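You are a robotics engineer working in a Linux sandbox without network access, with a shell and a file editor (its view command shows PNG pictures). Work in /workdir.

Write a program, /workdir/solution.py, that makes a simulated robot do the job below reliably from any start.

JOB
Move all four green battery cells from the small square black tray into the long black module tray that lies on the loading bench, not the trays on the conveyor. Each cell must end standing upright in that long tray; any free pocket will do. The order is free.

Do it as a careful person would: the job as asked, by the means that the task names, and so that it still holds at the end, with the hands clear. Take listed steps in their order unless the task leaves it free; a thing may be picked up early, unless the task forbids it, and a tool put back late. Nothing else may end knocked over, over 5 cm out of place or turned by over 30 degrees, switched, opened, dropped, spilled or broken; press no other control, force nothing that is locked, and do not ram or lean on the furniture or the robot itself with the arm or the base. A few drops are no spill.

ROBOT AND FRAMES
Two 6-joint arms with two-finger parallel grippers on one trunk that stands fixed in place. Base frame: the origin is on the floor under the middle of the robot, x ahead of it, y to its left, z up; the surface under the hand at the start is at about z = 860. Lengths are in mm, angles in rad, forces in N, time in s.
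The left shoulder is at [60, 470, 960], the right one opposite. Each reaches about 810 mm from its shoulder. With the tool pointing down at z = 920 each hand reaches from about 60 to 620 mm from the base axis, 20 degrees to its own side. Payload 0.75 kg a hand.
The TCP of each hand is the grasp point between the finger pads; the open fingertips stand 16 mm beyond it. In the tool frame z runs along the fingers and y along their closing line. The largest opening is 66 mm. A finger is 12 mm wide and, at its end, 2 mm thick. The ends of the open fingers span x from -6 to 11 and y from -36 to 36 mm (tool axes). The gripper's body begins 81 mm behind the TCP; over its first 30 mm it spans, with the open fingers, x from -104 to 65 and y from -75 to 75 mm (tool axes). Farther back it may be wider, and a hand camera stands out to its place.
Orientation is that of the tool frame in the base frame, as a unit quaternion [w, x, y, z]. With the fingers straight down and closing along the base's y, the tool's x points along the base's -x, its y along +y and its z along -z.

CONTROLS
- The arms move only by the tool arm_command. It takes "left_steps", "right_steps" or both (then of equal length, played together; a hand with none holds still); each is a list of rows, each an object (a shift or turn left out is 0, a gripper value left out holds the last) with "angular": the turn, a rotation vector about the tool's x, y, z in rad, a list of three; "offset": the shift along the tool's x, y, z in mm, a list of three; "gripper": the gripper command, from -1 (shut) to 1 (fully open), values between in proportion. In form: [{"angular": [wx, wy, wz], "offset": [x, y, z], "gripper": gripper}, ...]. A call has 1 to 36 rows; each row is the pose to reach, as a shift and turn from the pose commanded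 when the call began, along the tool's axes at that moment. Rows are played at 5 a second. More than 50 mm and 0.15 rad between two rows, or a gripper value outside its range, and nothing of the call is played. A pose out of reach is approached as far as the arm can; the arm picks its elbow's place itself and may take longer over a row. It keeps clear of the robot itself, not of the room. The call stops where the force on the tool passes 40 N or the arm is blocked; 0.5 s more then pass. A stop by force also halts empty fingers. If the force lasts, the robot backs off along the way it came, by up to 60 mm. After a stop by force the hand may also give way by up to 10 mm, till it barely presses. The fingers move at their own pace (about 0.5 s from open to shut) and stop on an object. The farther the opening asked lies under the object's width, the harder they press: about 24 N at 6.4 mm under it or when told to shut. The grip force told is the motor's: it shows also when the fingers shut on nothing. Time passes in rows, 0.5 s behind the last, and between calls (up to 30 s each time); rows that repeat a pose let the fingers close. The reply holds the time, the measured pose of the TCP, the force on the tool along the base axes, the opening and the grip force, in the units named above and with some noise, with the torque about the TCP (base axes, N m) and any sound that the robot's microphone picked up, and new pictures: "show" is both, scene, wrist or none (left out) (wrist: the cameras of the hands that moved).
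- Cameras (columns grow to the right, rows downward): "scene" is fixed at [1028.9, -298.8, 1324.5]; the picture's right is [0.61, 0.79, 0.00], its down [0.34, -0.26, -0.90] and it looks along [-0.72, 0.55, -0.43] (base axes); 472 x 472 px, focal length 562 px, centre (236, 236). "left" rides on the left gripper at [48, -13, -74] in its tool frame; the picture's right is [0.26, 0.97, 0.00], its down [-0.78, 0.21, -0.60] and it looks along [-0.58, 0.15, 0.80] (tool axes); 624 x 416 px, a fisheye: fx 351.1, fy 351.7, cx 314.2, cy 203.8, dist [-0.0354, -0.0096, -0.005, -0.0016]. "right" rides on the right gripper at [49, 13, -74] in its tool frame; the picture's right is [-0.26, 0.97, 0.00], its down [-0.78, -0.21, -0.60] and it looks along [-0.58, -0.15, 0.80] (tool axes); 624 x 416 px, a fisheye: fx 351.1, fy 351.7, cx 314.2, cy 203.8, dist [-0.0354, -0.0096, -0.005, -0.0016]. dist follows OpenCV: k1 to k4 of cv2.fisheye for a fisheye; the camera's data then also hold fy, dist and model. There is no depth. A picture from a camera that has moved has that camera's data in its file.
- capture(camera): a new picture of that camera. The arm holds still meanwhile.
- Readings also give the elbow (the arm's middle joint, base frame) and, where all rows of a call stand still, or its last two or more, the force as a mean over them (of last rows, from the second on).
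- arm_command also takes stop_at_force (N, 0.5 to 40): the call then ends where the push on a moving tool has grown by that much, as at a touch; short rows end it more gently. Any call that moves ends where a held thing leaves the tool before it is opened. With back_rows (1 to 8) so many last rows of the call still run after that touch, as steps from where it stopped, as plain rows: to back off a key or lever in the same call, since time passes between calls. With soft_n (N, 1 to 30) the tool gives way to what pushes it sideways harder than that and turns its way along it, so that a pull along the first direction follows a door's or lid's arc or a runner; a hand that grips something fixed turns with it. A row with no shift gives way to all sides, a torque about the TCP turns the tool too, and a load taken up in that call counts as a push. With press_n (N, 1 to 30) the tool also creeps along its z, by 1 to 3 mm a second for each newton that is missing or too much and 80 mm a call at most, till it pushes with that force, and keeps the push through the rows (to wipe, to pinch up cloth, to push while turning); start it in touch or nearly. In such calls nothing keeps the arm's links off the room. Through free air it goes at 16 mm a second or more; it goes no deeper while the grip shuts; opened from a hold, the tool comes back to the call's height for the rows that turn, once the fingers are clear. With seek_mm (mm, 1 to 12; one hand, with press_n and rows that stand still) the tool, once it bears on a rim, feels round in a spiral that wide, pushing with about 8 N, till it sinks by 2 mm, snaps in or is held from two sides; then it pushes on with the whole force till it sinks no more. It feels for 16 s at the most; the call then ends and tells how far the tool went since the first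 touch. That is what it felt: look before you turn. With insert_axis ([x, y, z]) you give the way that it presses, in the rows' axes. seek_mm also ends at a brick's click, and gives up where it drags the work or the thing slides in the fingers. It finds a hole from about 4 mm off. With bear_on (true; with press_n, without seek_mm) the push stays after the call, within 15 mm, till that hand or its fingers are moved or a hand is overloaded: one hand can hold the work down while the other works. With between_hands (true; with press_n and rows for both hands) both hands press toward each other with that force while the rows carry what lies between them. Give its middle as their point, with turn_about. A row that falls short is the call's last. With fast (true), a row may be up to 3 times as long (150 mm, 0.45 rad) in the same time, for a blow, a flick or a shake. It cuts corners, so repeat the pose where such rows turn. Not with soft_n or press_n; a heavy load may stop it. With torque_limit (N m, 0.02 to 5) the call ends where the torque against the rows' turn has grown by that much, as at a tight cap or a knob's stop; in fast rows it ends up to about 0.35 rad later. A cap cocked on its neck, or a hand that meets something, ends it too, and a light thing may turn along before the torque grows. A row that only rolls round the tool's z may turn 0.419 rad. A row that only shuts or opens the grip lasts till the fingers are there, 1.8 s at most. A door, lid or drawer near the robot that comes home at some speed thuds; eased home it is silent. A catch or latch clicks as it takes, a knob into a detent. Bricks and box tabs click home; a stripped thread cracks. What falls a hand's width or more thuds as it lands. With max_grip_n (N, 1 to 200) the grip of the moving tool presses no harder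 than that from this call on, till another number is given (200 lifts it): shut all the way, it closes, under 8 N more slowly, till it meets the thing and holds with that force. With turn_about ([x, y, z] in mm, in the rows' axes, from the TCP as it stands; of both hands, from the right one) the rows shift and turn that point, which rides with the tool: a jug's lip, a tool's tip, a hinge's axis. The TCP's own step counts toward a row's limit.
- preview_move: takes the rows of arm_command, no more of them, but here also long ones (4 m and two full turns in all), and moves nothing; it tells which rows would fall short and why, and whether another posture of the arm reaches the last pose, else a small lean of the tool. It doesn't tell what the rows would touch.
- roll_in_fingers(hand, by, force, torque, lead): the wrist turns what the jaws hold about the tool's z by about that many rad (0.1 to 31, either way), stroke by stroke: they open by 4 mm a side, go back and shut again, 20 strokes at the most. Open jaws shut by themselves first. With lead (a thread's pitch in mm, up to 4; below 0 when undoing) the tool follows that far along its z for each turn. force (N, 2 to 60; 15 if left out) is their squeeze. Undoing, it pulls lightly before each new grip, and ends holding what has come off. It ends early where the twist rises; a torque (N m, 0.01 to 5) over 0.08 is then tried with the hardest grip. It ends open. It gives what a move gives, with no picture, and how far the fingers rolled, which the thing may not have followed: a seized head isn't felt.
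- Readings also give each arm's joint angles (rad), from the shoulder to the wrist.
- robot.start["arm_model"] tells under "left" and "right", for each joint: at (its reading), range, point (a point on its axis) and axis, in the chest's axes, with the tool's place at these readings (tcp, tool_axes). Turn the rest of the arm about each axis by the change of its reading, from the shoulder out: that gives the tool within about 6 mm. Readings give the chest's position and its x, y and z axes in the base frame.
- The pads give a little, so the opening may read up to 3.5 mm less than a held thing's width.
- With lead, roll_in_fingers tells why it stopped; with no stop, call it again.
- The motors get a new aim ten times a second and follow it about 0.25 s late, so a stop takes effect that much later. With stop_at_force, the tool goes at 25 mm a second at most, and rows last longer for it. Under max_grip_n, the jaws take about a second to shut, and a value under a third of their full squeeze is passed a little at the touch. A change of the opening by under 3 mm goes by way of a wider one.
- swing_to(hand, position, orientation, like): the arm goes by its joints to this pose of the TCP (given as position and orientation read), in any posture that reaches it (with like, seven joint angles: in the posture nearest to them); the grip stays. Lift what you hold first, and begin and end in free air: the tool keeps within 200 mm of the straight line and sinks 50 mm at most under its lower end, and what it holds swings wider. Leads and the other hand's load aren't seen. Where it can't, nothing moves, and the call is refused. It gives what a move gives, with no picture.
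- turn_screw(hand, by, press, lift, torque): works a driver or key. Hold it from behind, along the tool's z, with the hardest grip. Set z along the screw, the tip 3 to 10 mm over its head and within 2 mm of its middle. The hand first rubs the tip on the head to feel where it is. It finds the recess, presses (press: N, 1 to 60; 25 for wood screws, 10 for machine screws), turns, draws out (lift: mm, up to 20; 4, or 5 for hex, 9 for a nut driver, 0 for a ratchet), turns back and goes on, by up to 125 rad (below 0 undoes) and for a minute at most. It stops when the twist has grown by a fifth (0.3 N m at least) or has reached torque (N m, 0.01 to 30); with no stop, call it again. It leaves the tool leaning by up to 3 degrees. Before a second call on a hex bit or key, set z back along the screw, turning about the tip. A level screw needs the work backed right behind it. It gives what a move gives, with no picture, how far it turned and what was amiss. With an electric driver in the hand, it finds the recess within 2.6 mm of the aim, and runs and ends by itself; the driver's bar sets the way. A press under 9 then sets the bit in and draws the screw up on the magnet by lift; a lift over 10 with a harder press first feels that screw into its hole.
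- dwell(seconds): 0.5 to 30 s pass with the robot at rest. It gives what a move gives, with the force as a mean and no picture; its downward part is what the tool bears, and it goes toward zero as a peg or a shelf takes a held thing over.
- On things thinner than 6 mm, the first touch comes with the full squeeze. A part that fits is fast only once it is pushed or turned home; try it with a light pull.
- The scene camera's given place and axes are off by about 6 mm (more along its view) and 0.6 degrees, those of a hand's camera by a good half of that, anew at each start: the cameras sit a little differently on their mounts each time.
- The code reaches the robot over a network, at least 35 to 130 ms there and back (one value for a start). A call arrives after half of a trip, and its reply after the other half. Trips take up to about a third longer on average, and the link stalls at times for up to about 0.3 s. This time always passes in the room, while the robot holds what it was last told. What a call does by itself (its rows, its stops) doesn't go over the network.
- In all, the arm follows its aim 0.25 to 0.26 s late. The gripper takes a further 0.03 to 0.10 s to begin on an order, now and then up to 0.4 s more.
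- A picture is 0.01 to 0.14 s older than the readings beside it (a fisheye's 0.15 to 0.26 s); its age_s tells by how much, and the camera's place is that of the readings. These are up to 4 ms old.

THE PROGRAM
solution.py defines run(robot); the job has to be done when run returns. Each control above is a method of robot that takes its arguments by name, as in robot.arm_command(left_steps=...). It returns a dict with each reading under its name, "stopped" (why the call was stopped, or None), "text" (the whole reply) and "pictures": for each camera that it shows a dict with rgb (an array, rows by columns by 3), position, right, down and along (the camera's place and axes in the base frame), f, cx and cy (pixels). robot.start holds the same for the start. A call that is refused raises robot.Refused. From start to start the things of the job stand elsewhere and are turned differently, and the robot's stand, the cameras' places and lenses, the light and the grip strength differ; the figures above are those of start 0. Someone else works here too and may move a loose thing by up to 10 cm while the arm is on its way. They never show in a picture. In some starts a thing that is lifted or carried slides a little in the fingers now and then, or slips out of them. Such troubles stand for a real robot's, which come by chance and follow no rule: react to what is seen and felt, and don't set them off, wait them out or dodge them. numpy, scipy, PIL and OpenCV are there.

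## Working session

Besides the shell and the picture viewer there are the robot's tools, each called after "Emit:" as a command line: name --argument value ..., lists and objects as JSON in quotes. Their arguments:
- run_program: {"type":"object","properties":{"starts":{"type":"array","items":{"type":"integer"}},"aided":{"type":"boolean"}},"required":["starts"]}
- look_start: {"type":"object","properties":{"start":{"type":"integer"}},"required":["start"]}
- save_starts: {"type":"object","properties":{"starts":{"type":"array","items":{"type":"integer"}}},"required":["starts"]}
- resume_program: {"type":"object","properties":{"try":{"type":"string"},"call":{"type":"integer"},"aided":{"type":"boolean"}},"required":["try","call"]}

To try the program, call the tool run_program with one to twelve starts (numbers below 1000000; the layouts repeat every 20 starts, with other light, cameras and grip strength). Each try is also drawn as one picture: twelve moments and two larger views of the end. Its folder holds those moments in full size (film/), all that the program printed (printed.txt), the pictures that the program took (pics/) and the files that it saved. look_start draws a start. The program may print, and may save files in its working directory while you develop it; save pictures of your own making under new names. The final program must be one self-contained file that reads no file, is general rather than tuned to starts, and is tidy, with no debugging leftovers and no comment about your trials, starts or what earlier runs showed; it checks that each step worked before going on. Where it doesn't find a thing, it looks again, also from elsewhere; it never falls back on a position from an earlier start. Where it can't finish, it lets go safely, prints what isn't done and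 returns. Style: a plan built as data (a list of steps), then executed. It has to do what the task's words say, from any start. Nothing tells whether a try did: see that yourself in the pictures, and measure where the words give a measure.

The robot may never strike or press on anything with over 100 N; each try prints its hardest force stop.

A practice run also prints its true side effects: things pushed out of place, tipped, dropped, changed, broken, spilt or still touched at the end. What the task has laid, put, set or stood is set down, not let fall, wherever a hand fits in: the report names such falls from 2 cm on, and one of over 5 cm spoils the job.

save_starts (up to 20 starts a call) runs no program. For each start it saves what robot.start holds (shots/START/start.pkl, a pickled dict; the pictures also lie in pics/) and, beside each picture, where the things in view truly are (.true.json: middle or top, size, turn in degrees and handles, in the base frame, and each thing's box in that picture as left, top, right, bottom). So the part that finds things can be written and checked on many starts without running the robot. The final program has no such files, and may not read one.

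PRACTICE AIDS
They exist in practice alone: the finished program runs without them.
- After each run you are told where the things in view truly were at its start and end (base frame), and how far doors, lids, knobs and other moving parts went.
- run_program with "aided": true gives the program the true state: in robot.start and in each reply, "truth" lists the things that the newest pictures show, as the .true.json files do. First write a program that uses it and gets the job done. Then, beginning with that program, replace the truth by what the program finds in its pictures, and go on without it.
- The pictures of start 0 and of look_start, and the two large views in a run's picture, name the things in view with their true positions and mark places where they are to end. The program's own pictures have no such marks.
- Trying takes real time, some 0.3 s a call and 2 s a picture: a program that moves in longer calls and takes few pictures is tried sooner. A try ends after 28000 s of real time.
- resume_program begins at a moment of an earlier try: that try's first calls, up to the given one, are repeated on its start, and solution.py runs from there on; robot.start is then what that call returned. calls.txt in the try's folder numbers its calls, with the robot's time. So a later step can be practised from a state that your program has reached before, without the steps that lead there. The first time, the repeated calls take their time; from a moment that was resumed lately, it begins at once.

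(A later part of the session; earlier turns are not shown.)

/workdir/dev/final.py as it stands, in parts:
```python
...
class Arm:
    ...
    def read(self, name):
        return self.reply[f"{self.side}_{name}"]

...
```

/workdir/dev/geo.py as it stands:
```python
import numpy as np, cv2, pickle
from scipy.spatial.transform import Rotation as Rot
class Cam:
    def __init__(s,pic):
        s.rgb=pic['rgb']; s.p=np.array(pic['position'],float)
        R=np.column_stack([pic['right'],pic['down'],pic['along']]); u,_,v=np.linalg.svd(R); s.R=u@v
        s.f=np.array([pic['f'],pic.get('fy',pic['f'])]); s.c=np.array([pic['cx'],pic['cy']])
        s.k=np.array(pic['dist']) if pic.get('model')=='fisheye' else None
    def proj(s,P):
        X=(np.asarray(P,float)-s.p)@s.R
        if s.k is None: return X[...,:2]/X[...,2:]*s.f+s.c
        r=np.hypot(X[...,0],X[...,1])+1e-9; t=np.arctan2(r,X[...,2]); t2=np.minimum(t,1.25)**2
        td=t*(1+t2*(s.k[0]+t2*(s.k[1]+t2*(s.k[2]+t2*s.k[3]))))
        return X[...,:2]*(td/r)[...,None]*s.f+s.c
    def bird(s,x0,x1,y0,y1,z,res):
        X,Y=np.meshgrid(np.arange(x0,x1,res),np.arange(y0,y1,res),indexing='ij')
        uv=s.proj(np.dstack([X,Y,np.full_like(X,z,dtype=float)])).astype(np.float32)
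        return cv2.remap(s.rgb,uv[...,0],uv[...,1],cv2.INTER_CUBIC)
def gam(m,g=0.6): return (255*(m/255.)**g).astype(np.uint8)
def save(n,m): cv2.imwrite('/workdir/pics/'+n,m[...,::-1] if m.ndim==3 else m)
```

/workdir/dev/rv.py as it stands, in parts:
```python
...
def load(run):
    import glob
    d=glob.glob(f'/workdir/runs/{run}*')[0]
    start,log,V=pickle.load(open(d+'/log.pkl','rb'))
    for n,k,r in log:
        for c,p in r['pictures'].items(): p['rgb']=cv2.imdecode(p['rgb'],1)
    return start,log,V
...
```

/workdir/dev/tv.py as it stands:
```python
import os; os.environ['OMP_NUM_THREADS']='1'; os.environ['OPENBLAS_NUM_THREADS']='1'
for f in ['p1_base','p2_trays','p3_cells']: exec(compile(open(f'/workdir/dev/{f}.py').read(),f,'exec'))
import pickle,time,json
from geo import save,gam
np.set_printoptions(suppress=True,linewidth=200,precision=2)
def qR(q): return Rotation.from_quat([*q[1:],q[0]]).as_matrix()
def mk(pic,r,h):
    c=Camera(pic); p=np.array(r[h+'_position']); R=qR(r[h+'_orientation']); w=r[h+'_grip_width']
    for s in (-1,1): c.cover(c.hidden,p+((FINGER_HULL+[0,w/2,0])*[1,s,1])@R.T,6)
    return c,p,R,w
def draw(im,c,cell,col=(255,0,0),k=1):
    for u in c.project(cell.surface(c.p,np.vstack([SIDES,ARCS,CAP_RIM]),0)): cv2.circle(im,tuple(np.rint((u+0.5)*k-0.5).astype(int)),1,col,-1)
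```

```bash
cd /workdir/dev; cat p4_arm.py
```

```text
# ---------------------------------------------------------------- the arms

class Arm:
    """One arm, moved by poses (p, R) of its tool as its camera corrects them."""
    JOINTS = [0, 1, 3, 4, 5, 6]  # of the seven that are read, those that move
    NIMBLE = [0, 2, 4]           # of these: waist, elbow and wrist pitch
    PLAY = np.array([2.2, 15.0, 4.5, 3.0, 4.0, 3.0]) / 1000  # by how much friction makes each joint trail its command

    def __init__(self, robot, side):
        self.robot, self.side, self.reply = robot, side, robot.start
        model, chest = robot.start["arm_model"][side], np.array(robot.start["chest position"])
        self.home = np.array(model["at"])[self.JOINTS]
        self.limits = np.array(model["range"])[self.JOINTS].T
        self.points = np.array(model["point"])[self.JOINTS] + chest
        self.axes = unit(np.array(model["axis"])[self.JOINTS])
        self.home_p = np.array(model["tcp"]) + chest
        self.home_R = Rotation.from_matrix(np.transpose(model["tool_axes"])).as_matrix()
        self.shoulder = self.points[1]
        self.outward = np.sign(self.shoulder[1])
        self.lead = np.zeros(6)                    # of the commands over the joints
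        self.droop, self.rise = np.eye(3), 0.0     # the tool's true turn and height against its readings
        self.corrected_at = None                   # where the tool was when these were last found
        self.finger_offset = np.zeros(3)
        self.fingers_measured = False
        self.held = None                           # the cell in the fingers, in tool axes

    def read(self, name):
        return self.reply[f"{self.side}_{name}"]

    @property
    def angles(self):
        return np.array(self.read("joint angles"))[self.JOINTS]

    @property
    def read_pose(self):
        return np.array(self.read("position")), Rotation.from_quat(np.roll(self.read("orientation"), -1)).as_matrix()

    @property
    def pose(self):
        p, R = self.read_pose
        return p + self.rise * UP, R @ self.droop

    @property
    def pad(self):
        return PAD_MIDDLE + self.finger_offset

    @property
    def gripping(self):
        return abs(self.read("grip_width") - 2 * CELL_R) < 4 and self.read("grasp_force") > 3

    def facing(self, point):
        return bearing(point - self.shoulder)

    def forward(self, angles):
        """The tool's pose and the Jacobian at these joint angles."""
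        R, shift, axes, points = np.eye(3), np.zeros(3), [], []
        for axis, point, step in zip(self.axes, self.points, turn(self.axes * (angles - self.home)[:, None])):
            axes.append(R @ axis)
            points.append(R @ point + shift)
            shift, R = shift + R @ (point - step @ point), R @ step
        p = R @ self.home_p + shift
        return p, R @ self.home_R, np.vstack([np.cross(axes, p - np.array(points)).T, np.transpose(axes)])

    def solve(self, p, R, angles):
        """Joint angles near the given ones that put the tool at this pose, or None."""
        weights = np.repeat([1.0, 200.0], 3)
        for _ in range(40):
            here, axes, jacobian = self.forward(angles)
            miss = np.append(p - here, rotvec_of(R @ axes.T)) * weights
            if length(miss) < 0.03:
                return angles
            jacobian = jacobian * weights[:, None]
            step = np.linalg.solve(jacobian.T @ jacobian + 30 * np.eye(6), jacobian.T @ miss)
            angles = np.clip(angles + step / max(1, np.abs(step).max() / 0.3), *self.limits)
        return None

    def posture(self, p, R, elbow_spare=0.4):
        """Joint angles for this corrected pose, well within the joints' ranges, or None."""
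        angles = self.solve(p - self.rise * UP, R @ self.droop.T, self.home)
        margins = np.array([0.1, 0.1, elbow_spare, 0.1, 0.1, 0.1])
        within = angles is not None and (angles > self.limits[0] + margins).all() and (angles < self.limits[1] - 0.1).all()
        return angles if within else None

    def reaches(self, p, R):
        """Whether the tool can be at this pose and straight above it at travelling height."""
        return all(self.posture(point, R) is not None for point in (at_height(p, max(p[2], TRAVEL_Z)), p))

    def command(self, rows, **options):
        self.reply = self.robot.arm_command(**{f"{self.side}_steps": rows}, **options)
        if self.reply["stopped"]:
            raise Trouble(f"the {self.side} arm was stopped: {self.reply['stopped']}")

    def follow(self, path):
        """Plays a list of (joint angles, the commands' lead over them)."""
        base = self.angles + self.lead
        for chunk in (path[i:i + 36] for i in range(0, len(path), 36)):
            before, (base_p, base_R, _) = self.angles, self.forward(base)
            aims = [self.forward(angles + lead) for angles, lead in chunk]
            self.command([{"offset": ((p - base_p) @ base_R).tolist(), "angular": rotvec_of(base_R.T @ R).tolist()}
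                          for p, R, _ in aims])
            base, lead = sum(chunk[-1]), chunk[-1][1]
            driven = (self.angles - before) * np.sign(lead) > 0.01
            self.lead = np.where(driven, lead, np.clip(base - self.angles, -self.PLAY, self.PLAY))

    def move(self, p, R, pace=25.0):
        """Moves the tool in a straight line, pace mm a row, each joint's command running ahead by its play."""
        here, axes = self.pose
        first, lead = self.angles, self.lead
        start_p, start_R, _ = self.forward(first)
        shift = p - here
        goal = self.posture(p, R) if length(rotvec_of(R @ axes.T)) > 0.5 else first
        goal = None if goal is None else self.solve(start_p + shift, start_R @ self.droop @ axes.T @ R @ self.droop.T, goal)
        if goal is None:
            raise Trouble(f"the {self.side} arm cannot reach {p.round()}")
        swing = goal - first
        turns = [self.forward(first + part * swing)[1] for part in np.linspace(0, 1, 5)]
        twist = 4 * max(length(rotvec_of(a.T @ b)) for a, b in zip(turns, turns[1:]))
        count = int(max(length(shift) / pace, twist / 0.08)) + 1
        angles, path = first, []
        for part in np.arange(1, count + 1) / count:
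            last, angles = angles, self.solve(start_p + part * shift, self.forward(first + part * swing)[1], angles)
            if angles is None:
                raise Trouble(f"the {self.side} arm has no straight way to {p.round()}")
            lead = np.clip(lead + (angles - last) * self.PLAY / 0.001, -self.PLAY, self.PLAY)
            path.append((angles, lead))
        self.follow(path)

    def nudge(self, point, shift):
        """Shifts a point of the tool by a little, with the three joints that stick least."""
        p, R, jacobian = self.forward(self.angles)
        rates = jacobian[:3] + np.cross(jacobian[3:].T, R @ self.droop @ point).T
        step = np.zeros(6)
        step[self.NIMBLE] = np.linalg.solve(rates[:, self.NIMBLE], shift)
        way = np.sign(step) * (np.abs(step) * length(rates.T) > 0.35)
        lead = np.where(way == 0, self.lead, way * np.maximum(way * self.lead, 0.5 * self.PLAY))
        self.follow([(self.angles + part * step, lead) for part in (0.5, 1, 1, 1)])

    def rise_clear(self):
        """Goes straight up to travelling height, leaning the tool forward if the reach asks for it."""
        p, R = self.pose
        if p[2] < TRAVEL_Z - 15:
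            above = at_height(p, TRAVEL_Z)
            leaned = (turn(lean * np.cross(heading(self.facing(p)), UP)) @ R for lean in LEANS)
            self.move(above, next((axes for axes in leaned if self.posture(above, axes, 0.25) is not None), R), pace=15)

    def travel(self, p, R):
        """Goes up, across at travelling height and down."""
        self.rise_clear()
        self.move(at_height(p, max(p[2], TRAVEL_Z)), R)
        if p[2] < TRAVEL_Z:
            self.move(p, R, pace=15)

    def set_opening(self, opening):
        self.command([{"gripper": 2 * opening / FULL_OPENING - 1}] * 4)

    def camera(self, fresh=True):
        """The hand's picture, posed by the corrected readings and with the fingers masked."""
        if fresh:
            self.command([{"offset": [0, 0, 0]}], show="wrist")
        cam = Camera(self.reply["pictures"][self.side])
        (read_p, read_R), (p, R) = self.read_pose, self.pose
        cam = cam.at(p + R @ read_R.T @ (cam.p - read_p), R @ read_R.T @ cam.R)
        for side in (-1, 1):
            finger = (FINGER_HULL + [0, self.read("grip_width") / 2, 0]) * [1, side, 1] + self.finger_offset
            cam.cover(cam.hidden, p + finger @ R.T, 2 if self.fingers_measured else 8)
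        return cam

    def level(self, assumed):
        """Levels the hand's camera on the pockets in view, and takes the correction over for the tool."""
        p, R = self.pose
        doubt = 1.0 if self.corrected_at is None else min(0.05 + length(p - self.corrected_at) / 600, 1.0)
        cam, pockets, patches = level_camera(assumed, p, doubt)
        if patches:
            tilt = cam.R @ assumed.R.T
            self.rise += (cam.p - p - tilt @ (assumed.p - p))[2]
            self.droop = turn(rotvec_of(self.droop @ R.T @ tilt @ R))
            self.corrected_at = p if self.corrected_at is not None or len(pockets) > 40 else None
        return cam, pockets, patches


@dataclass
class View:
    """What one picture of a hand's camera shows."""
    cam: Camera
    pockets: np.ndarray
    trays: dict
    held: Cell = None

    @cached_property
    def cells(self):
        return find_cells(self.cam, self.trays, self.held)

    def seated(self, cell, kind):
        tray = self.trays.get(kind)
        return (tray is not None and cell.upright and cell.foot[2] < FLOOR_Z + 3
                and apart(tray.nearest(cell.foot), cell.foot) < 4)
```

```bash
cd /workdir/dev; cat p5_job.py; cat dbg.py
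```

```text
# ---------------------------------------------------------------- the job

@dataclass
class Step:
    action: str               # a method of Job
    place: np.ndarray = None  # roughly where, for the steps that need it


@dataclass
class Sighting:
    place: np.ndarray
    done: bool


PLACING = ["carry", "insert", "release"]


class Job:
    def __init__(self, robot):
        self.robot = robot
        self.arms = [Arm(robot, side) for side in ("left", "right")]
        self.arm = None      # the one at work
        self.trays = {}      # as last seen
        self.taken = []      # where cells are known to be
        self.cell = None     # the one to be picked up
        self.pocket = None   # the one it is to go into
        self.view = None

    # -- looking

    def look(self, arm=None, fresh=True):
        arm = arm or self.arm
        cam, pockets, patches = arm.level(arm.camera(fresh))
        self.view = View(cam, pockets, identify_trays(cam, pockets, patches, self.trays))
        self.trays.update(self.view.trays)
        if arm.held is not None:
            p, R = arm.pose
            floor = HIDDEN_Z if patches else 0
            self.view.held = arm.gripping and find_held_cell(cam, arm.held.carried(p, R), p + R @ arm.pad, R, floor)
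            if not self.view.held:
                raise Trouble("the cell is not to be seen between the fingers")
            arm.held = self.view.held.carried(-p @ R, R.T)
        return self.view

    def look_at(self, place, z):
        """Looks from the height z, with the place in the free middle of the picture."""
        arm = self.arm
        yaw = arm.facing(place)
        for lean in LEANS:
            R = tool_axes(yaw, lean)
            p = at_height(place, z) - heading(yaw) * ((z + 75 - TRAY_TOP_Z) * np.tan(0.4 + 0.6 * lean) - 50)
            if arm.posture(p, R) is not None:
                arm.travel(p, R)
                return self.look()
        raise Trouble(f"the {arm.side} arm cannot look at {place.round()}")

    def lookouts(self, sightings):
        """Places worth a look, the likeliest first."""
        spots = green_spots(Camera(self.robot.capture(camera="scene")["pictures"]["scene"]))
        for spot in spots:
            if all(apart(spot, sighting.place) > 60 for sighting in sightings):
                yield np.mean([other for other in spots if apart(other, spot) < 200], 0)
        for spot in spots:
            if all(apart(spot, sighting.place) > 45 for sighting in sightings):
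                yield spot
        if "square" in self.trays:
            yield self.trays["square"].middle
        middle = self.trays["long"].middle[1] if "long" in self.trays else 0
        for y in (100, 300, -100, -300):
            for x in (330, 500, 650):
                yield np.array([x, middle + y, TRAY_TOP_Z])

    def survey(self):
        """Looks round till the long tray and all the cells are found."""
        sightings = []
        for place in self.lookouts(sightings):
            self.engage(self.arm_for([place]))
            try:
                view = self.look_at(place, LOOKOUT_Z)
            except Trouble as trouble:
                print(trouble)
                continue
            earlier = list(sightings)
            for cell in view.cells:
                sighting = Sighting(cell.middle, view.seated(cell, "long"))
                same = min(earlier, key=lambda other: apart(other.place, cell.middle), default=None)
                if same is None or apart(same.place, cell.middle) > 40:
                    sightings.append(sighting)
                else:
                    earlier = [other for other in earlier if other is not same]
                    same.done = same.done or sighting.done
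            if len(sightings) >= CELL_COUNT and "long" in self.trays:
                break
        return sightings

    # -- the arms' turns

    def arm_for(self, *targets):
        """The arm with the least reach to go to one place of each of the targets."""
        def stretch(arm):
            return max(apart(places, arm.shoulder).min() for places in targets) - 25 * (arm is self.arm)
        return min(self.arms, key=stretch)

    @staticmethod
    def park(arm):
        home = at_height(arm.shoulder + [240, 0, 0], LOOKOUT_Z)
        if length(arm.pose[0] - home) > 30:
            arm.travel(home, tool_axes(0.0, 0.0))

    def engage(self, arm):
        """Makes this the arm at work, with the other out of its way."""
        if arm is not self.arm:
            self.park(next(other for other in self.arms if other is not arm))
            self.arm = arm

    def measure_fingers(self):
        """Finds the fingertips against the bare bench, since the camera sits a little differently on each mount."""
        arm = self.arm
        for ahead, aside in ((240, 0), (240, 90), (240, -90), (330, 90), (330, -40), (300, 170), (200, -160)):
            arm.travel(at_height(arm.shoulder + [ahead, aside * arm.outward, 0], TRAVEL_Z), tool_axes(0.0, 0.0))
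            cam, (p, R) = arm.camera(), arm.pose
            offset = find_finger_offset(cam.at((cam.p - p) @ R, R.T @ cam.R), arm.read("grip_width"))
            if offset is not None:
                arm.finger_offset = offset
                break
        arm.fingers_measured = True

    # -- the steps

    def find(self, place):
        """Goes to the cell near this place with the arm that reaches best."""
        self.engage(self.arm_for([place], self.free_pockets("long", place)))
        self.arm.set_opening(FULL_OPENING)
        if not self.arm.fingers_measured:
            self.measure_fingers()
        view = self.look_at(place, TRAVEL_Z + 20)
        waiting = [cell for cell in view.cells if not view.seated(cell, "long")]
        if not waiting:
            raise Trouble(f"no cell to be moved is near {place.round()}")
        self.cell = min(waiting, key=lambda cell: apart(cell.middle, place))

    def grip_pose(self, cell):
        """The tool's pose for gripping the cell, leaning as little as the reach to it and to the long tray allows."""
        arm = self.arm
        if not cell.upright:
            raise Trouble("the cell is lying")
        point = cell.top - cell.axis * GRIP_DEPTH
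        pockets = self.free_pockets("long", point)
        pocket = at_height(pockets[np.argsort(apart(pockets, arm.shoulder))[:5][-1]], point[2])
        for lean in LEANS:
            R = tool_axes(arm.facing(point), lean)
            if arm.reaches(point - R @ arm.pad, R) and arm.reaches(pocket, tool_axes(arm.facing(pocket), lean)):
                return point, R
        raise Trouble(f"the {arm.side} arm cannot reach the cell at {point.round()}")

    def grasp(self):
        """Comes down round the cell in stages, finding it anew at each, and shuts the fingers."""
        arm = self.arm
        point, R = self.grip_pose(self.cell)
        arm.travel(point + 55 * UP - R @ arm.pad, R)
        for height in (12, 0, 0, 0, None):
            cell = min(self.look().cells, key=lambda cell: apart(cell.middle, self.cell.middle), default=None)
            if cell is None or apart(cell.middle, self.cell.middle) > 20:
                raise Trouble("the cell is no longer where it was")
            self.cell, point = cell, cell.top - cell.axis * GRIP_DEPTH
            p, axes = arm.pose
            miss = p + axes @ arm.pad - point
            if apart(miss, 0 * miss) < (1.5 if height is not None else 3) and abs(miss[2]) < 4:
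                break
            if height is None:
                raise Trouble("the fingers do not settle round the cell")
            arm.move(point + height * UP - R @ arm.pad, R, pace=8)
        arm.set_opening(0)
        if not arm.gripping:
            raise Trouble("the fingers did not close on the cell")
        p, R = arm.pose
        arm.held = self.cell.carried(-p @ R, R.T)
        self.taken = [place for place in self.taken if apart(place, self.cell.middle) > 35]

    def lift(self):
        p, R = self.arm.pose
        if self.arm.held.carried(p, R).foot[2] < TRAY_TOP_Z + 5:
            self.arm.move(p + 25 * UP, R, pace=4)
        self.arm.rise_clear()
        if self.look().held.foot[2] < TRAY_TOP_Z + 30:
            raise Trouble("the cell did not come up")

    def free_pockets(self, kind, leaving=None):
        """Those that leave the fingers room and have other pockets all round, for the camera to go by."""
        tray = self.trays[kind]
        pockets = tray.pockets[(tray.margins(tray.pockets) > [45, 70]).all(1)]
        for place in self.taken:
            if leaving is None or apart(place, leaving) > 35:
                pockets = pockets[apart(pockets, place) > CELL_SPACING]
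        if not len(pockets):
            raise Trouble(f"the {kind} tray has no room")
        return pockets

    def pose_over(self, pocket, z):
        """The tool's pose that has the held cell upright over the pocket, its foot at the height z."""
        held = self.arm.held
        R = tool_axes(self.arm.facing(pocket), np.arctan2(-held.axis[0], -held.axis[2]))
        R = turn(np.cross(R @ held.axis, UP)) @ R
        return at_height(pocket, z) - R @ held.foot, R

    def choose_pocket(self, pockets, near):
        """The pocket nearest to near that is within reach and leaves the fingers room."""
        for cell in self.view.cells:
            pockets = pockets[np.min([apart(pockets, end) for end in (cell.foot, cell.middle, cell.top)], 0) > CELL_SPACING]
        for pocket in pockets[np.argsort(apart(pockets, near) + 0.7 * apart(pockets, self.arm.shoulder))]:
            if self.arm.reaches(*self.pose_over(pocket, FLOOR_Z)):
                return pocket
        return None

    def carry(self, kind="long"):
        """Takes the cell over a pocket that is seen to be free."""
        arm = self.arm
        near = arm.pose[0]
        pocket = self.choose_pocket(self.free_pockets(kind), near)
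        for _ in range(6):
            if pocket is None:
                break
            p, R = self.pose_over(pocket, FLOOR_Z + CELL_LENGTH + 22)
            arm.move(p, R, pace=20)
            view, near = self.look(), pocket
            pockets = self.free_pockets(kind)
            empty = cKDTree(view.pockets).query(pockets)[0] < 2 if kind in view.trays else np.zeros(len(pockets), bool)
            pocket = self.choose_pocket(pockets[empty & (apart(pockets, near) < 30)], near)
            if pocket is not None:
                self.pocket = kind, pocket
                return
            pocket = self.choose_pocket(pockets[apart(pockets, near) > 30], near)
        raise Trouble(f"no free pocket of the {kind} tray is in sight and reach")

    def see_pocket(self):
        """Finds the pocket and the held cell anew. Gives the foot's place from the pocket's mouth."""
        kind, pocket = self.pocket
        view = self.look()
        if kind not in view.trays or apart(view.trays[kind].nearest(pocket), pocket) > 7:
            raise Trouble("the pocket is no longer where it was")
        self.pocket = kind, view.trays[kind].nearest(pocket)
        return self.foot_from_pocket()

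    def lower_to(self, z, pace):
        """Brings the cell's foot to the height z on the pocket's axis."""
        self.arm.move(*self.pose_over(self.pocket[1], z), pace=pace)
        self.see_pocket()

    def foot_from_pocket(self):
        return self.arm.held.carried(*self.arm.pose).foot - at_height(self.pocket[1], TRAY_TOP_Z)

    def feel_in(self):
        """Lowers the foot in small steps, steering it at each, till it stops. Gives up before the rim if it is off centre."""
        unspent = 0.0
        for _ in range(24):
            miss = self.foot_from_pocket()
            if unspent > 5.5 or miss[2] < FLOOR_Z - TRAY_TOP_Z + 0.5 or (-2.5 < miss[2] < 1.8 and length(miss * FLAT) > 1.0):
                return
            down = 2.0 if miss[2] > -4 else 3.0
            self.arm.nudge(self.arm.held.foot, -0.8 * miss * FLAT - down * UP)
            unspent = max(0.0, unspent + down + 1.5 * (self.foot_from_pocket()[2] - miss[2]))

    def insert(self):
        """Lowers the cell to the pocket's floor; where it misses the mouth, it starts over."""
        self.lower_to(TRAY_TOP_Z + 35, 12)
        if any(apart(cell.middle, self.pocket[1]) < CELL_SPACING - 15 for cell in self.view.cells):
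            raise Trouble("another cell is too near the pocket")
        depth = 0.0
        for _ in range(12):
            if depth < 5:
                self.lower_to(TRAY_TOP_Z + 12, 5)
            self.feel_in()
            depth = -self.see_pocket()[2]
            if depth > TRAY_TOP_Z - FLOOR_Z - 2:
                return
        raise Trouble("the cell does not go into the pocket")

    def release(self):
        """Lets go, rises and sees that the cell stands in its pocket."""
        kind, pocket = self.pocket
        self.arm.held = None
        self.arm.set_opening(RELEASE_OPENING)
        self.arm.rise_clear()
        view = self.look()
        if not any(view.seated(cell, kind) and apart(cell.foot, pocket) < 10 for cell in view.cells):
            raise Trouble("the cell is not seen standing in its pocket")
        self.taken.append(pocket)

    # -- planning and running

    def plan(self):
        """The steps that are left, and how many cells stand in the long tray."""
        if self.arm is not None and self.arm.held is not None:
            return [Step(action) for action in ["lift"] + PLACING], None
        sightings = self.survey()
        self.taken = [sighting.place for sighting in sightings]
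        places = [sighting.place for sighting in sightings if not sighting.done and "long" in self.trays]
        places.sort(key=lambda place: -self.arm.outward * place[1])
        steps = []
        for place in places:
            steps += [Step("find", place)] + [Step(action) for action in ["grasp", "lift"] + PLACING]
        return steps, sum(sighting.done for sighting in sightings)

    def execute(self, steps):
        for step in steps:
            getattr(self, step.action)(*([] if step.place is None else [step.place]))

    def recover(self):
        """After a trouble: an empty hand opens and rises."""
        arm = self.arm
        if arm is not None and (arm.held is None or not arm.gripping):
            arm.held = None
            arm.set_opening(RELEASE_OPENING)
            arm.rise_clear()

    def run(self):
        for arm in self.arms:
            self.look(arm, fresh=False)
        placed = None
        for _ in range(ROUNDS):
            try:
                self.recover()
                steps, placed = self.plan()
                if not steps:
                    break
                self.execute(steps)
            except (Trouble, self.robot.Refused) as trouble:
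                print(f"Trying again: {trouble}")
        for arm in self.arms:
            try:
                self.park(arm)
            except Trouble as trouble:
                print(trouble)
        print("placed", placed)


def run(robot):
    Job(robot).run()
# development wrapper: logging only
import pickle as _pk, time as _t, os as _os
np.set_printoptions(suppress=True,linewidth=220,precision=1)
class _Rec:
    def __init__(s,robot): s._r=robot; s.start=robot.start; s.Refused=robot.Refused; s.log=[]
    def __getattr__(s,n):
        def f(**k):
            r=getattr(s._r,n)(**k); s.log.append((n,k,r)); return r
        return f
_F=open('trace.txt','w') if _os.path.exists('printed.txt') else None
def _p(*a): print(*a,file=_F,flush=True)
def _wrap(cls,name,after=None,before=None):
    f=getattr(cls,name)
    def g(self,*a,**k):
        if before: before(self,*a,**k)
        try: r=f(self,*a,**k)
        except Trouble as e:
            if name in ('execute','plan'): _p('!! TROUBLE',e)
            raise
        if after: after(self,r,*a,**k)
        return r
    setattr(cls,name,g)
def _mv(s,r,p,R,pace=25): _p('  move #%d'%len(s.robot.log),s.side[0],'t',s.reply['time_s'],p,'err',s.pose[0]-p,'rot',np.degrees(rotvec_of(s.pose[1]@R.T)),'lean %.0f'%np.degrees(np.arccos(-R[2,2].clip(-1,1))),'F',s.read('wrist_force'))
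def _lk(s,v,arm=None,fresh=True):
    a=arm or s.arm
    _p('  look #%d'%len(s.robot.log),a.side[0],len(v.pockets),{k:t.middle[:2].round().tolist() for k,t in v.trays.items()},'rise %.1f'%a.rise,np.degrees(rotvec_of(a.droop)),*(['held',a.held.middle-a.pad,np.degrees(a.held.axis[:2]),'%.2f'%a.held.support] if a.held is not None else []))
    s.robot.views.append((len(s.robot.log),a.side,v.cam.p,v.cam.R,a.pose,a.finger_offset,v.trays,v.held))
_fc=find_cells
def find_cells(*a):
    r=_fc(*a); _p('    cells',*['%s %.2f/%.2f;'%(c.middle,c.axis[2],c.support) for c in r]); return r
_wrap(Arm,'move',_mv); _wrap(Job,'look',_lk)
def _nd(s,r,point,shift):
    j=s.robot.job
    f=j.foot_from_pocket() if s.held is not None and j.pocket else s.pose[0]
    T=turn(s.facing(s.pose[0])*UP)
    _p('   nudge #%d'%len(s.robot.log),shift@T,'->',f@T,'lead',s.lead*1000)
_wrap(Arm,'nudge',_nd)
_wrap(Job,'see_pocket',lambda s,r:_p('    foot',r@turn(s.arm.facing(s.arm.pose[0])*UP)))
_wrap(Job,'measure_fingers',lambda s,r:_p('  fingers',s.arm.side,s.arm.finger_offset))
for _n in ['find','grasp','lift','carry','insert','release','survey','execute','plan']+[n for n in ['relay','turn_over','let_go'] if hasattr(Job,n)]:
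    _wrap(Job,_n,before=(lambda n:lambda s,*a,**k:_p(n.upper(),*(a if n=='find' else [])))(_n))
def run(robot):
    rec=_Rec(robot); rec.views=[]; t=_t.time()
    try: rec.job=Job(rec); rec.job.run()
    finally:
        import cv2 as _c
        log=[(n,k,{**r,'pictures':{c:{**p,'rgb':_c.imencode('.png',p['rgb'])[1]} for c,p in (r.get('pictures') or {}).items()}}) for n,k,r in rec.log]
        V=[(n,s,p,R,po,fo,{k:(t_.yaw,t_.pockets) for k,t_ in tr.items()},(h.middle,h.axis) if h else None) for n,s,p,R,po,fo,tr,h in rec.views]
        _pk.dump((rec.start,log,V),open('log.pkl','wb')); _p('real %.0f cpu %.0f'%(_t.time()-t,_t.process_time()))
```

```bash
cd /workdir/dev; cat tr.sh rv.py; ls ../runs; ls ../runs/008_start10; ./tr.sh ../runs/008_start10 22 3 2 | cut -c1-220
```

```text
#!/bin/bash
# tr.sh RUNDIR before after : context round troubles
grep -v "nudge" /workdir/runs/$1/trace.txt | cut -c1-190 | grep -B$2 -A$3 -m${4:-2} TROUBLE
# replay views of a run: python rv.py RUN call1 call2 ...
import sys
exec(open('/workdir/dev/tv.py').read())
def load(run):
    import glob
    d=glob.glob(f'/workdir/runs/{run}*')[0]
    start,log,V=pickle.load(open(d+'/log.pkl','rb'))
    for n,k,r in log:
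        for c,p in r['pictures'].items(): p['rgb']=cv2.imdecode(p['rgb'],1)
    return start,log,V
def camof(start,log,v):
    n,side,p,R=v[:4]
    r=log[n-1][2] if n else start
    return Camera(r['pictures'][side]).at(p,R), r['pictures'][side]['rgb'], r
if __name__=='__main__':
    start,log,V=load(sys.argv[1])
    ims=[]
    for n in map(int,sys.argv[2:]):
        vs=[v for v in V if v[0]==n]
        if vs:
            v=vs[0]; cam,rgb,r=camof(start,log,v)
            im=gam(rgb).copy()
            for k,(yaw,pk) in v[6].items():
                for u in cam.project(pk): cv2.circle(im,tuple(np.rint(u).astype(int).tolist()),2,(255,255,0),-1)
            if v[7] is not None: draw(im,cam,Cell(*v[7]))
        else:
            im=gam(list(log[n-1][2]['pictures'].values())[0]['rgb']).copy(); im=cv2.resize(im,(624,416))
        cv2.putText(im,str(n),(5,25),0,0.8,(255,0,255),2); ims.append(im)
    while len(ims)%2: ims.append(ims[0]*0)
    save('rv.png',np.vstack([np.hstack(ims[i:i+2]) for i in range(0,len(ims),2)]))
002_start0
003_start0
004_start0
005_start0
005_start1
006_start0
006_start1
007_start0
007_start1
007_start2
007_start3
007_start4
007_start5
008_start10
008_start11
008_start12
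008_start13
008_start14
008_start15
008_start16
008_start17
008_start6
008_start7
008_start8
008_start9
calls.txt
film
film.png
log.pkl
pics
printed.txt
solution.py
trace.txt
  look #118 l 55 {'long': [543.0, 195.0], 'square': [315.0, 170.0]} rise 2.1 [ 4.3 -3.2 -0.1]
    cells [374.6 227.9 898.5] 1.00/0.83; [501.7 236.8 898.5] 1.00/0.73;
  move #119 l t 171.6 [375.4 224.1 915.9] err [1.4 0.6 1.1] rot [-0.1  0.1  0.1] lean 0 F [1.7, -0.8, 5.5]
  look #120 l 47 {'long': [543.0, 195.0], 'square': [315.0, 170.0]} rise 2.1 [ 4.3 -3.2 -0.1]
    cells [374.8 228.1 898.5] 1.00/0.79; [501.9 237.  898.5] 1.00/0.65;
LIFT
  move #122 l t 176.4 [376.  224.4 940.4] err [-2.2  0.1 -2.1] rot [ 0.1  0.1 -0.3] lean 0 F [1.7, -2.5, -7.3]
  move #123 l t 178.0 [ 373.8  224.5 1000. ] err [-0.1 -0.2 -0.4] rot [ 0.1  0.1 -0.1] lean 0 F [1.2, -0.9, -8.2]
  look #124 l 70 {'long': [544.0, 197.0], 'square': [315.0, 169.0]} rise 2.7 [ 4.6 -3.2 -0.1] held [ 1.1 -0.1  9.7] [ 0.4 -0.4] 0.78
CARRY
    cells [359.3 105.5 898.5] 1.00/0.73;
  move #125 l t 181.9 [ 516.   334.1 1002. ] err [-2.2 -0.6 -1.5] rot [-0.8  0.5 -0. ] lean 1 F [-17.1, 6.0, -5.9]
  look #126 l 70 {'long': [536.0, 201.0]} rise 1.6 [ 4.3 -3.1 -0.1] held [ 0.9 -0.1  9.9] [ 0.3 -0.5] 0.83
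    cells [493.8 242.  898.5] 1.00/0.81;
INSERT
  move #127 l t 184.6 [506.4 337.1 964.3] err [ 1.  -0.2 -2.2] rot [ 0.4  0.1 -0.1] lean 1 F [19.8, -5.8, 1.6]
  look #128 l 50 {'long': [535.0, 201.0]} rise 1.8 [ 4.3 -3.  -0.1] held [0.8 0.3 9.4] [ 0.4 -0.5] 0.85
    foot [ 0.9  0.4 33.9]
    cells [492.8 242.4 898.5] 1.00/0.83;
  move #129 l t 187.5 [506.1 337.  940.8] err [ 1.6 -2.1  3.5] rot [-0.4 -0.3 -0.1] lean 1 F [-0.1, -0.4, 4.6]
  look #130 l 46 {'long': [534.0, 200.0]} rise 1.6 [ 4.2 -3.  -0.1] held [0.9 0.1 9.8] [ 0.4 -0.5] 0.86
    foot [ 2.1 -2.8 14.7]
!! TROUBLE the cell is not to be seen between the fingers
PLAN
EXECUTE
LIFT
--
CARRY
    cells [493.5 241.9 898.5] 1.00/0.79;
  move #149 l t 215.7 [510.7 335.7 990.8] err [-0.3 -1.3  3.3] rot [-0.5 -0.2 -0.2] lean 17 F [-23.4, 6.4, -7.3]
  look #150 l 51 {'long': [540.0, 201.0]} rise -1.1 [ 4.  -3.2 -0.2] held [ 4.  -0.2  0.8] [16.9 -1.2] 0.80
    cells [497.  240.8 898.5] 1.00/0.82;
  move #151 l t 218.2 [515.8 385.  990.8] err [ 2.2  0.6 -5.1] rot [ 0.3  0.2 -0.2] lean 17 F [27.9, -6.0, 4.4]
  look #152 l 50 {'long': [538.0, 200.0]} rise -0.8 [ 4.  -3.2 -0.2] held [ 3.6 -0.2  0.7] [16.9 -1.1] 0.80
    cells [495.4 239.6 898.5] 1.00/0.79;
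INSERT
  move #153 l t 220.7 [513.8 384.4 952.9] err [ 0.8 -0.8  1. ] rot [-0.   0.1  0.1] lean 17 F [23.8, -4.4, 2.7]
  look #154 l 38 {'long': [537.0, 200.0]} rise -0.7 [ 3.9 -3.2 -0.2] held [ 3.8 -0.1  0.7] [16.9 -1.1] 0.80
    foot [ 1.  -1.3 36. ]
    cells [494.3 240.7 898.5] 1.00/0.64;
  move #155 l t 223.6 [514.1 384.9 929.8] err [ 0.1 -0.3  3.7] rot [-0.2 -0.6 -0. ] lean 17 F [2.6, -0.8, 5.1]
  look #156 l 37 {'long': [536.0, 201.0]} rise -1.1 [ 4.  -3.1 -0.2] held [ 3.9 -0.   1.1] [16.9 -1. ] 0.80
    foot [ 0.8 -0.5 14.5]
  look #169 l 29 {'long': [535.0, 200.0]} rise -1.1 [ 4.  -3.  -0.2] held [ 4.  -0.   0.7] [16.5 -0.8] 0.81
    foot [ -0.2  -0.6 -13.4]
RELEASE
  move #171 l t 246.2 [ 514.1  385.2 1000. ] err [-0.8  0.2 -7.9] rot [ 0.4  1.  -0.2] lean 16 F [-14.2, 2.4, -6.2]
  look #172 l 48 {'long': [538.0, 200.0]} rise -0.9 [ 4.  -3.  -0.2]
    cells [495.2 239.7 898.5] 1.00/0.83;
!! TROUBLE the cell is not seen standing in its pocket
PLAN
SURVEY
  move #175 l t 252.6 [ 250.9  148.3 1060. ] err [-1.9  1.2 -4.3] rot [ 1.1 -0.9  0. ] lean 0 F [-0.2, 3.0, -4.8]
```

```bash
cd /workdir/dev; export OMP_NUM_THREADS=1 OPENBLAS_NUM_THREADS=1; sed -n '/look #130/,/look #150/p' ../runs/008_start10/trace.txt | cut -c1-200; cat tv.py; grep -n "" ../runs/008_start10/calls.txt | sed -n 140,150p | cut -c1-200
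```

```text
  look #130 l 46 {'long': [534.0, 200.0]} rise 1.6 [ 4.2 -3.  -0.1] held [0.9 0.1 9.8] [ 0.4 -0.5] 0.86
    foot [ 2.1 -2.8 14.7]
   nudge #131 [-1.7  2.2 -2. ] -> [-0.  -1.  11.5] lead [-2.2 15.   4.5 -1.5 -0.2  3. ]
   nudge #132 [ 0.   0.8 -2. ] -> [ 0.2 -0.3  9.6] lead [-1.9 15.   4.5 -1.5 -2.6  3. ]
   nudge #133 [-0.1  0.2 -2. ] -> [0.5 1.  8.4] lead [-1.5 15.   4.5 -1.5 -4.   3. ]
   nudge #134 [-0.4 -0.8 -2. ] -> [-0.4  1.1  5.5] lead [ 2.2 13.   2.3 -1.5 -4.   3. ]
   nudge #135 [ 0.3 -0.8 -2. ] -> [-0.5  0.   3.8] lead [ 2.2 11.   4.5 -1.5 -4.   1. ]
   nudge #136 [ 0.4 -0.  -2. ] -> [ 0.  -0.2  0.9] lead [ 2.1 11.   4.5 -1.5 -4.   3. ]
   nudge #137 [-0.   0.1 -2. ] -> [-0.1 -0.1 -1.3] lead [ 1.8 11.   4.3 -1.5 -4.   3. ]
   nudge #138 [ 0.1  0.1 -2. ] -> [ 0.2 -0.  -1.5] lead [ 1.5 11.   4.5 -1.5 -4.   3. ]
   nudge #139 [-0.2  0.  -2. ] -> [ 0.9 -0.1 -1.6] lead [ 1.4 13.   4.5 -1.5 -4.   3. ]
   nudge #140 [-0.7  0.1 -2. ] -> [ 0.9 -0.1 -2. ] lead [ 1.3 15.   4.5 -1.5 -4.   1. ]
   nudge #141 [-0.7  0.1 -2. ] -> [-0.3 -0.1 -4.3] lead [ 1.  15.   4.5 -1.5 -3.2  1. ]
   nudge #142 [ 0.3  0.1 -3. ] -> [-0.2 -0.7 -6.7] lead [-1.3 15.   4.5 -1.5 -3.2  1. ]
   nudge #143 [ 0.1  0.5 -3. ] -> [-0.2 -0.7 -9.9] lead [-2.2 15.   4.5 -3.  -3.2  1. ]
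   nudge #144 [ 0.1  0.5 -3. ] -> [ -1.7  -1.1 -14.1] lead [-2.2 15.   4.5 -3.  -3.2  1. ]
!! TROUBLE the cell is not to be seen between the fingers
PLAN
EXECUTE
LIFT
  move #146 l t 211.4 [503.3 337.5 940.4] err [-1.   2.  -7.1] rot [0.2 0.5 0.1] lean 2 F [1.0, 0.4, -8.6]
  move #147 l t 213.0 [ 502.3  339.5 1000. ] err [-0.5 -1.4  1.1] rot [-0.  -0.1  0.1] lean 1 F [1.6, -0.1, -8.3]
  look #148 l 72 {'long': [536.0, 200.0]} rise 2.5 [ 4.3 -3.1 -0.1] held [3.4 0.2 0.5] [16.9 -1.3] 0.82
CARRY
    cells [493.5 241.9 898.5] 1.00/0.79;
  move #149 l t 215.7 [510.7 335.7 990.8] err [-0.3 -1.3  3.3] rot [-0.5 -0.2 -0.2] lean 17 F [-23.4, 6.4, -7.3]
  look #150 l 51 {'long': [540.0, 201.0]} rise -1.1 [ 4.  -3.2 -0.2] held [ 4.  -0.2  0.8] [16.9 -1.2] 0.80
import os; os.environ['OMP_NUM_THREADS']='1'; os.environ['OPENBLAS_NUM_THREADS']='1'
for f in ['p1_base','p2_trays','p3_cells']: exec(compile(open(f'/workdir/dev/{f}.py').read(),f,'exec'))
import pickle,time,json
from geo import save,gam
np.set_printoptions(suppress=True,linewidth=200,precision=2)
def qR(q): return Rotation.from_quat([*q[1:],q[0]]).as_matrix()
def mk(pic,r,h):
    c=Camera(pic); p=np.array(r[h+'_position']); R=qR(r[h+'_orientation']); w=r[h+'_grip_width']
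    for s in (-1,1): c.cover(c.hidden,p+((FINGER_HULL+[0,w/2,0])*[1,s,1])@R.T,6)
    return c,p,R,w
def draw(im,c,cell,col=(255,0,0),k=1):
    for u in c.project(cell.surface(c.p,np.vstack([SIDES,ARCS,CAP_RIM]),0)): cv2.circle(im,tuple(np.rint((u+0.5)*k-0.5).astype(int)),1,col,-1)
140:140 202.7 s arm_command
141:141 204.0 s arm_command
142:142 205.4 s arm_command
143:143 206.8 s arm_command
144:144 208.2 s arm_command
145:145 209.0 s arm_command
146:146 211.4 s arm_command
147:147 213.0 s arm_command
148:148 213.8 s arm_command
149:149 215.7 s arm_command
150:150 216.5 s arm_command
```

```bash
cd /workdir/dev; export OMP_NUM_THREADS=1 OPENBLAS_NUM_THREADS=1; python3 rv.py 008_start10 130 145 169 172
```

```text
(no output)
```

View /workdir/pics/rv.png

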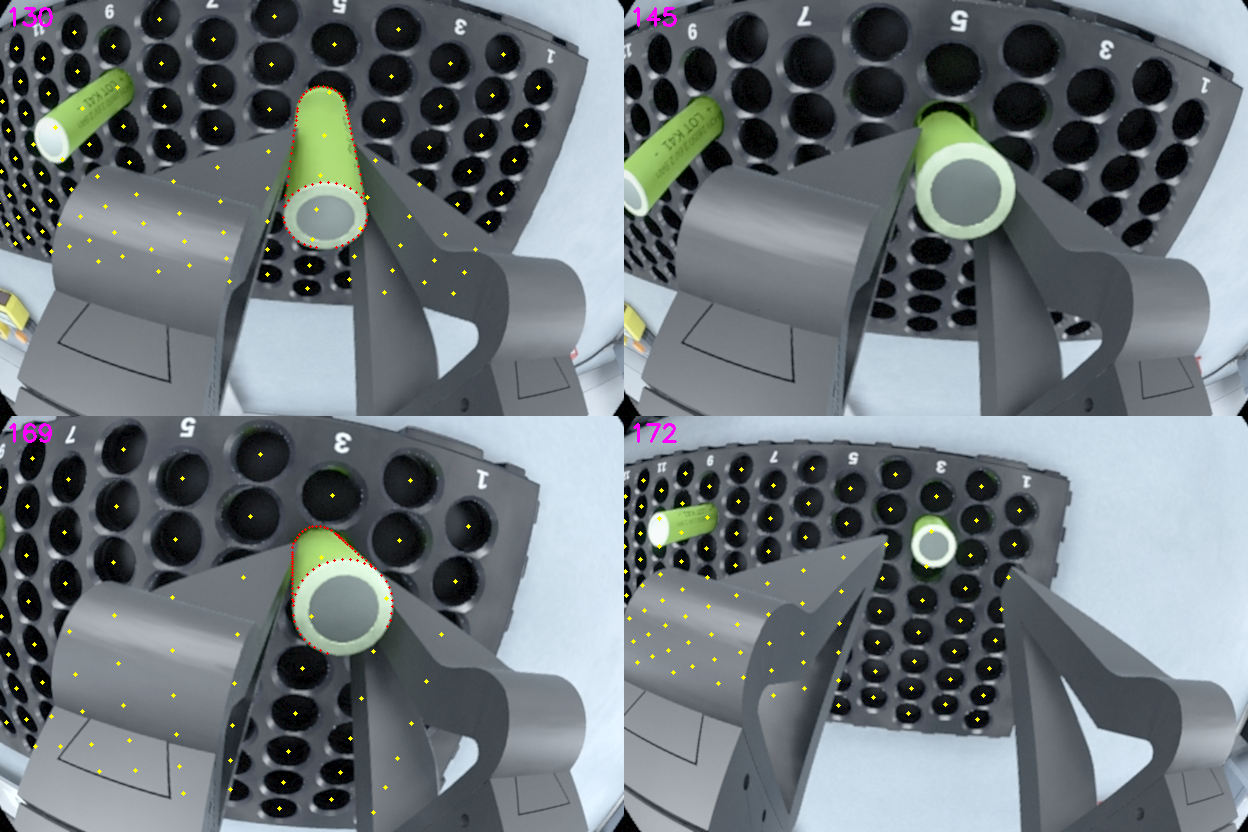

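```bash
cd /workdir/dev; export OMP_NUM_THREADS=1 OPENBLAS_NUM_THREADS=1; cat > t9.py <<'E'
exec(open('/workdir/dev/rv.py').read().split("if __name__")[0])
start,log,V=load(sys.argv[1]); s=sys.argv[2]
for n in range(int(sys.argv[3]),int(sys.argv[4])+1):
    r=log[n-1][2]
    print(n,r['time_s'],np.array(r[s+'_position']),r[s+'_wrist_force'],r[s+'_moment'],r[s+'_grip_width'],r[s+'_grasp_force'],np.array(r[s+'_joint angles'])*1000, r['stopped'])
E
python3 t9.py 008_start10 left 120 148; python3 - <<'E'
exec(open('/workdir/dev/rv.py').read().split("if __name__")[0])
start,log,V=load('008_start10')
print(log[143][2]['text']); print(log[143][1])
E
```

```text
120 172.3 [376.6 224.7 913.8] [1.6, 0.1, 6.0] [0.28, 0.19, -0.04] 65.9 0.0 [ 695.  271.    0. 1714.  -75. 1218.   63.] None
121 174.4 [376.  224.4 913.3] [-4.8, 5.4, 3.0] [-0.31, -0.23, 0.02] 17.2 22.9 [ 695.  271.    0. 1714.  -72. 1218.   63.] None
122 176.4 [373.8 224.5 936.2] [1.7, -2.5, -7.3] [-0.15, -0.27, -0.01] 17.2 22.9 [ 698.  241.    0. 1677.  -72. 1292.   58.] None
123 178.0 [373.7 224.3 997.5] [1.2, -0.9, -8.2] [-0.12, -0.3, -0.03] 17.2 23.2 [ 700.  190.    0. 1538.  -70. 1482.   45.] None
124 178.8 [373.8 224.2 998. ] [1.6, -1.5, -8.2] [-0.12, -0.28, 0.01] 17.2 23.0 [ 700.  190.    0. 1536.  -70. 1482.   45.] None
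125 181.9 [513.8 333.5 997.9] [-17.1, 6.0, -5.9] [-0.12, -0.26, -0.05] 17.2 22.9 [ 316.  464.    0. 1122.  -56. 1623.   26.] None
126 182.7 [514.3 333.6 998. ] [-19.3, 5.0, -6.3] [-0.11, -0.3, -0.05] 17.2 23.0 [ 316.  466.    0. 1121.  -56. 1625.   26.] None
127 184.6 [507.4 336.9 960.5] [19.8, -5.8, 1.6] [0.06, 0.31, -0.03] 17.2 22.9 [ 319.  447.    0. 1276.  -70. 1485.   40.] None
128 185.4 [507.1 336.9 960.9] [19.0, -5.5, 1.5] [0.13, 0.28, -0.01] 17.2 23.3 [ 319.  443.    0. 1279.  -70. 1484.   40.] None
129 187.5 [507.7 334.9 942.5] [-0.1, -0.4, 4.6] [0.15, 0.17, -0.04] 17.2 23.0 [ 319.  452.    0. 1330.  -61. 1414.   40.] None
130 188.3 [507.4 334.4 942.2] [-1.4, -0.5, 3.4] [0.12, 0.09, -0.01] 17.2 23.1 [ 318.  452.    0. 1330.  -58. 1414.   42.] None
131 190.1 [506.2 336.7 939. ] [3.2, -1.4, 4.6] [0.06, 0.35, 0.02] 17.2 22.8 [ 314.  452.    0. 1340.  -58. 1408.   42.] None
132 191.5 [506.5 337.3 937.1] [2.7, -1.3, 5.2] [0.1, 0.27, 0.01] 17.2 22.6 [ 312.  452.    0. 1346.  -58. 1400.   42.] None
133 192.9 [507.1 338.5 935.9] [1.2, -0.3, 4.9] [0.09, 0.31, 0.03] 17.2 22.6 [ 311.  452.    0. 1349.  -58. 1395.   42.] None
134 194.3 [506.3 338.8 933. ] [3.8, -1.0, 3.8] [0.1, 0.31, -0.05] 17.2 22.1 [ 311.  454.    0. 1358.  -58. 1388.   42.] None
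135 195.7 [506.  337.8 931.3] [-2.0, 2.5, 3.7] [0.11, 0.29, -0.03] 17.2 22.9 [ 312.  456.    0. 1360.  -58. 1384.   44.] None
136 197.1 [506.2 337.5 928.4] [2.1, -1.1, 4.9] [0.06, 0.3, 0.05] 17.2 23.0 [ 312.  456.    0. 1370.  -58. 1370.   42.] None
137 198.5 [506.  337.6 926.2] [7.2, -1.4, 7.4] [-0.02, 0.3, 0.0] 17.2 22.9 [ 312.  456.    0. 1377.  -58. 1360.   42.] None
138 199.9 [506.2 337.6 926.1] [10.3, -2.9, 12.3] [0.02, 0.29, 0.05] 17.2 23.5 [ 312.  456.    0. 1379.  -58. 1358.   42.] None
139 201.3 [506.7 337.5 926. ] [8.7, -3.2, 13.4] [0.08, 0.35, 0.06] 17.2 22.9 [ 312.  454.    0. 1379.  -58. 1353.   42.] None
140 202.7 [506.3 337.5 925.6] [11.3, -3.6, 13.9] [-0.04, 0.28, 0.01] 17.2 23.1 [ 312.  449.    0. 1389.  -58. 1342.   44.] None
141 204.0 [505.3 337.8 923.3] [8.5, -3.3, 13.7] [0.07, 0.22, 0.04] 17.2 22.9 [ 312.  449.    0. 1400.  -58. 1335.   44.] None
142 205.4 [505.  337.4 920.9] [9.0, -2.4, 13.6] [0.11, 0.33, 0.06] 17.2 22.7 [ 314.  447.    0. 1408.  -58. 1321.   44.] None
143 206.8 [504.9 337.4 917.7] [6.4, -3.2, 14.3] [0.14, 0.34, 0.03] 17.2 22.9 [ 314.  447.    0. 1421.  -56. 1306.   44.] None
144 208.2 [503.3 337.5 913.5] [5.1, -3.5, 13.5] [0.1, 0.32, 0.1] 17.2 23.0 [ 314.  447.    0. 1436.  -56. 1293.   44.] None
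145 209.0 [503.3 337.5 913.4] [4.5, -2.4, 11.9] [0.09, 0.34, 0.08] 17.2 22.9 [ 314.  447.    0. 1436.  -56. 1292.   44.] None
146 211.4 [502.3 339.5 931.3] [1.0, 0.4, -8.6] [-0.07, -0.25, 0.03] 17.2 22.8 [ 311.  431.    0. 1401.  -54. 1353.   38.] None
147 213.0 [501.8 338.1 999.1] [1.6, -0.1, -8.3] [-0.02, -0.28, 0.02] 17.2 22.9 [ 314.  391.    0. 1234.  -54. 1557.   35.] None
148 213.8 [501.8 337.9 999.5] [0.9, -0.3, -7.4] [-0.07, -0.34, -0.01] 17.2 23.3 [ 314.  391.    0. 1232.  -54. 1559.   35.] None
time_s: 208.2
left_position: [503.3, 337.5, 913.5]
left_orientation: [-0.011, 0.142, 0.989, 0.029]
left_wrist_force: [5.1, -3.5, 13.5]
left_mean force: [5.68, -3.48, 13.21]
left_moment: [0.1, 0.32, 0.1]
left_grip_width: 17.2
left_grasp_force: 23.0
left_joint angles: [0.314, 0.447, 0.0, 1.436, -0.056, 1.293, 0.044]
left_elbow: [234.1, 414.0, 1205.1]
right_position: [296.5, -471.5, 1061.3]
right_orientation: [0.006, 0.001, 1.0, 0.001]
right_wrist_force: [0.8, 0.6, 0.7]
right_mean force: [0.28, -0.1, 0.05]
right_moment: [0.0, -0.01, -0.03]
right_grip_width: 65.9
right_grasp_force: 0.1
right_joint angles: [-0.009, -0.412, 0.0, 1.974, 0.002, 1.569, -0.007]
right_elbow: [-5.0, -469.1, 1258.9]
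left joints allow a turn about the tool's z of: [2.967, -2.967]
chest position: [-0.3, -0.1, 959.9]
chest axes: [[1.0, 0.0, 0.0003], [0.0, 1.0, 0.0001], [-0.0003, -0.0001, 1.0]]
{'left_steps': [{'offset': [-0.005191947719587272, 0.1934032411584711, 1.505893885793825], 'angular': [0.0002078452599171135, -0.0020708024552983113, -0.00035765000537132897]}, {'offset': [-0.002503470064157697, 0.3865196374780893, 3.0087355654781676], 'angular': [0.0004164563871050277, -0.004141632726248446, -0.0007159683141692497]}, {'offset': [-0.002503470064157697, 0.3865196374780893, 3.0087355654781676], 'angular': [0.0004164563871050277, -0.004141632726248446, -0.0007159683141692497]}, {'offset': [-0.002503470064157697, 0.3865196374780893, 3.0087355654781676], 'angular': [0.0004164563871050277, -0.004141632726248446, -0.0007159683141692497]}]}
```

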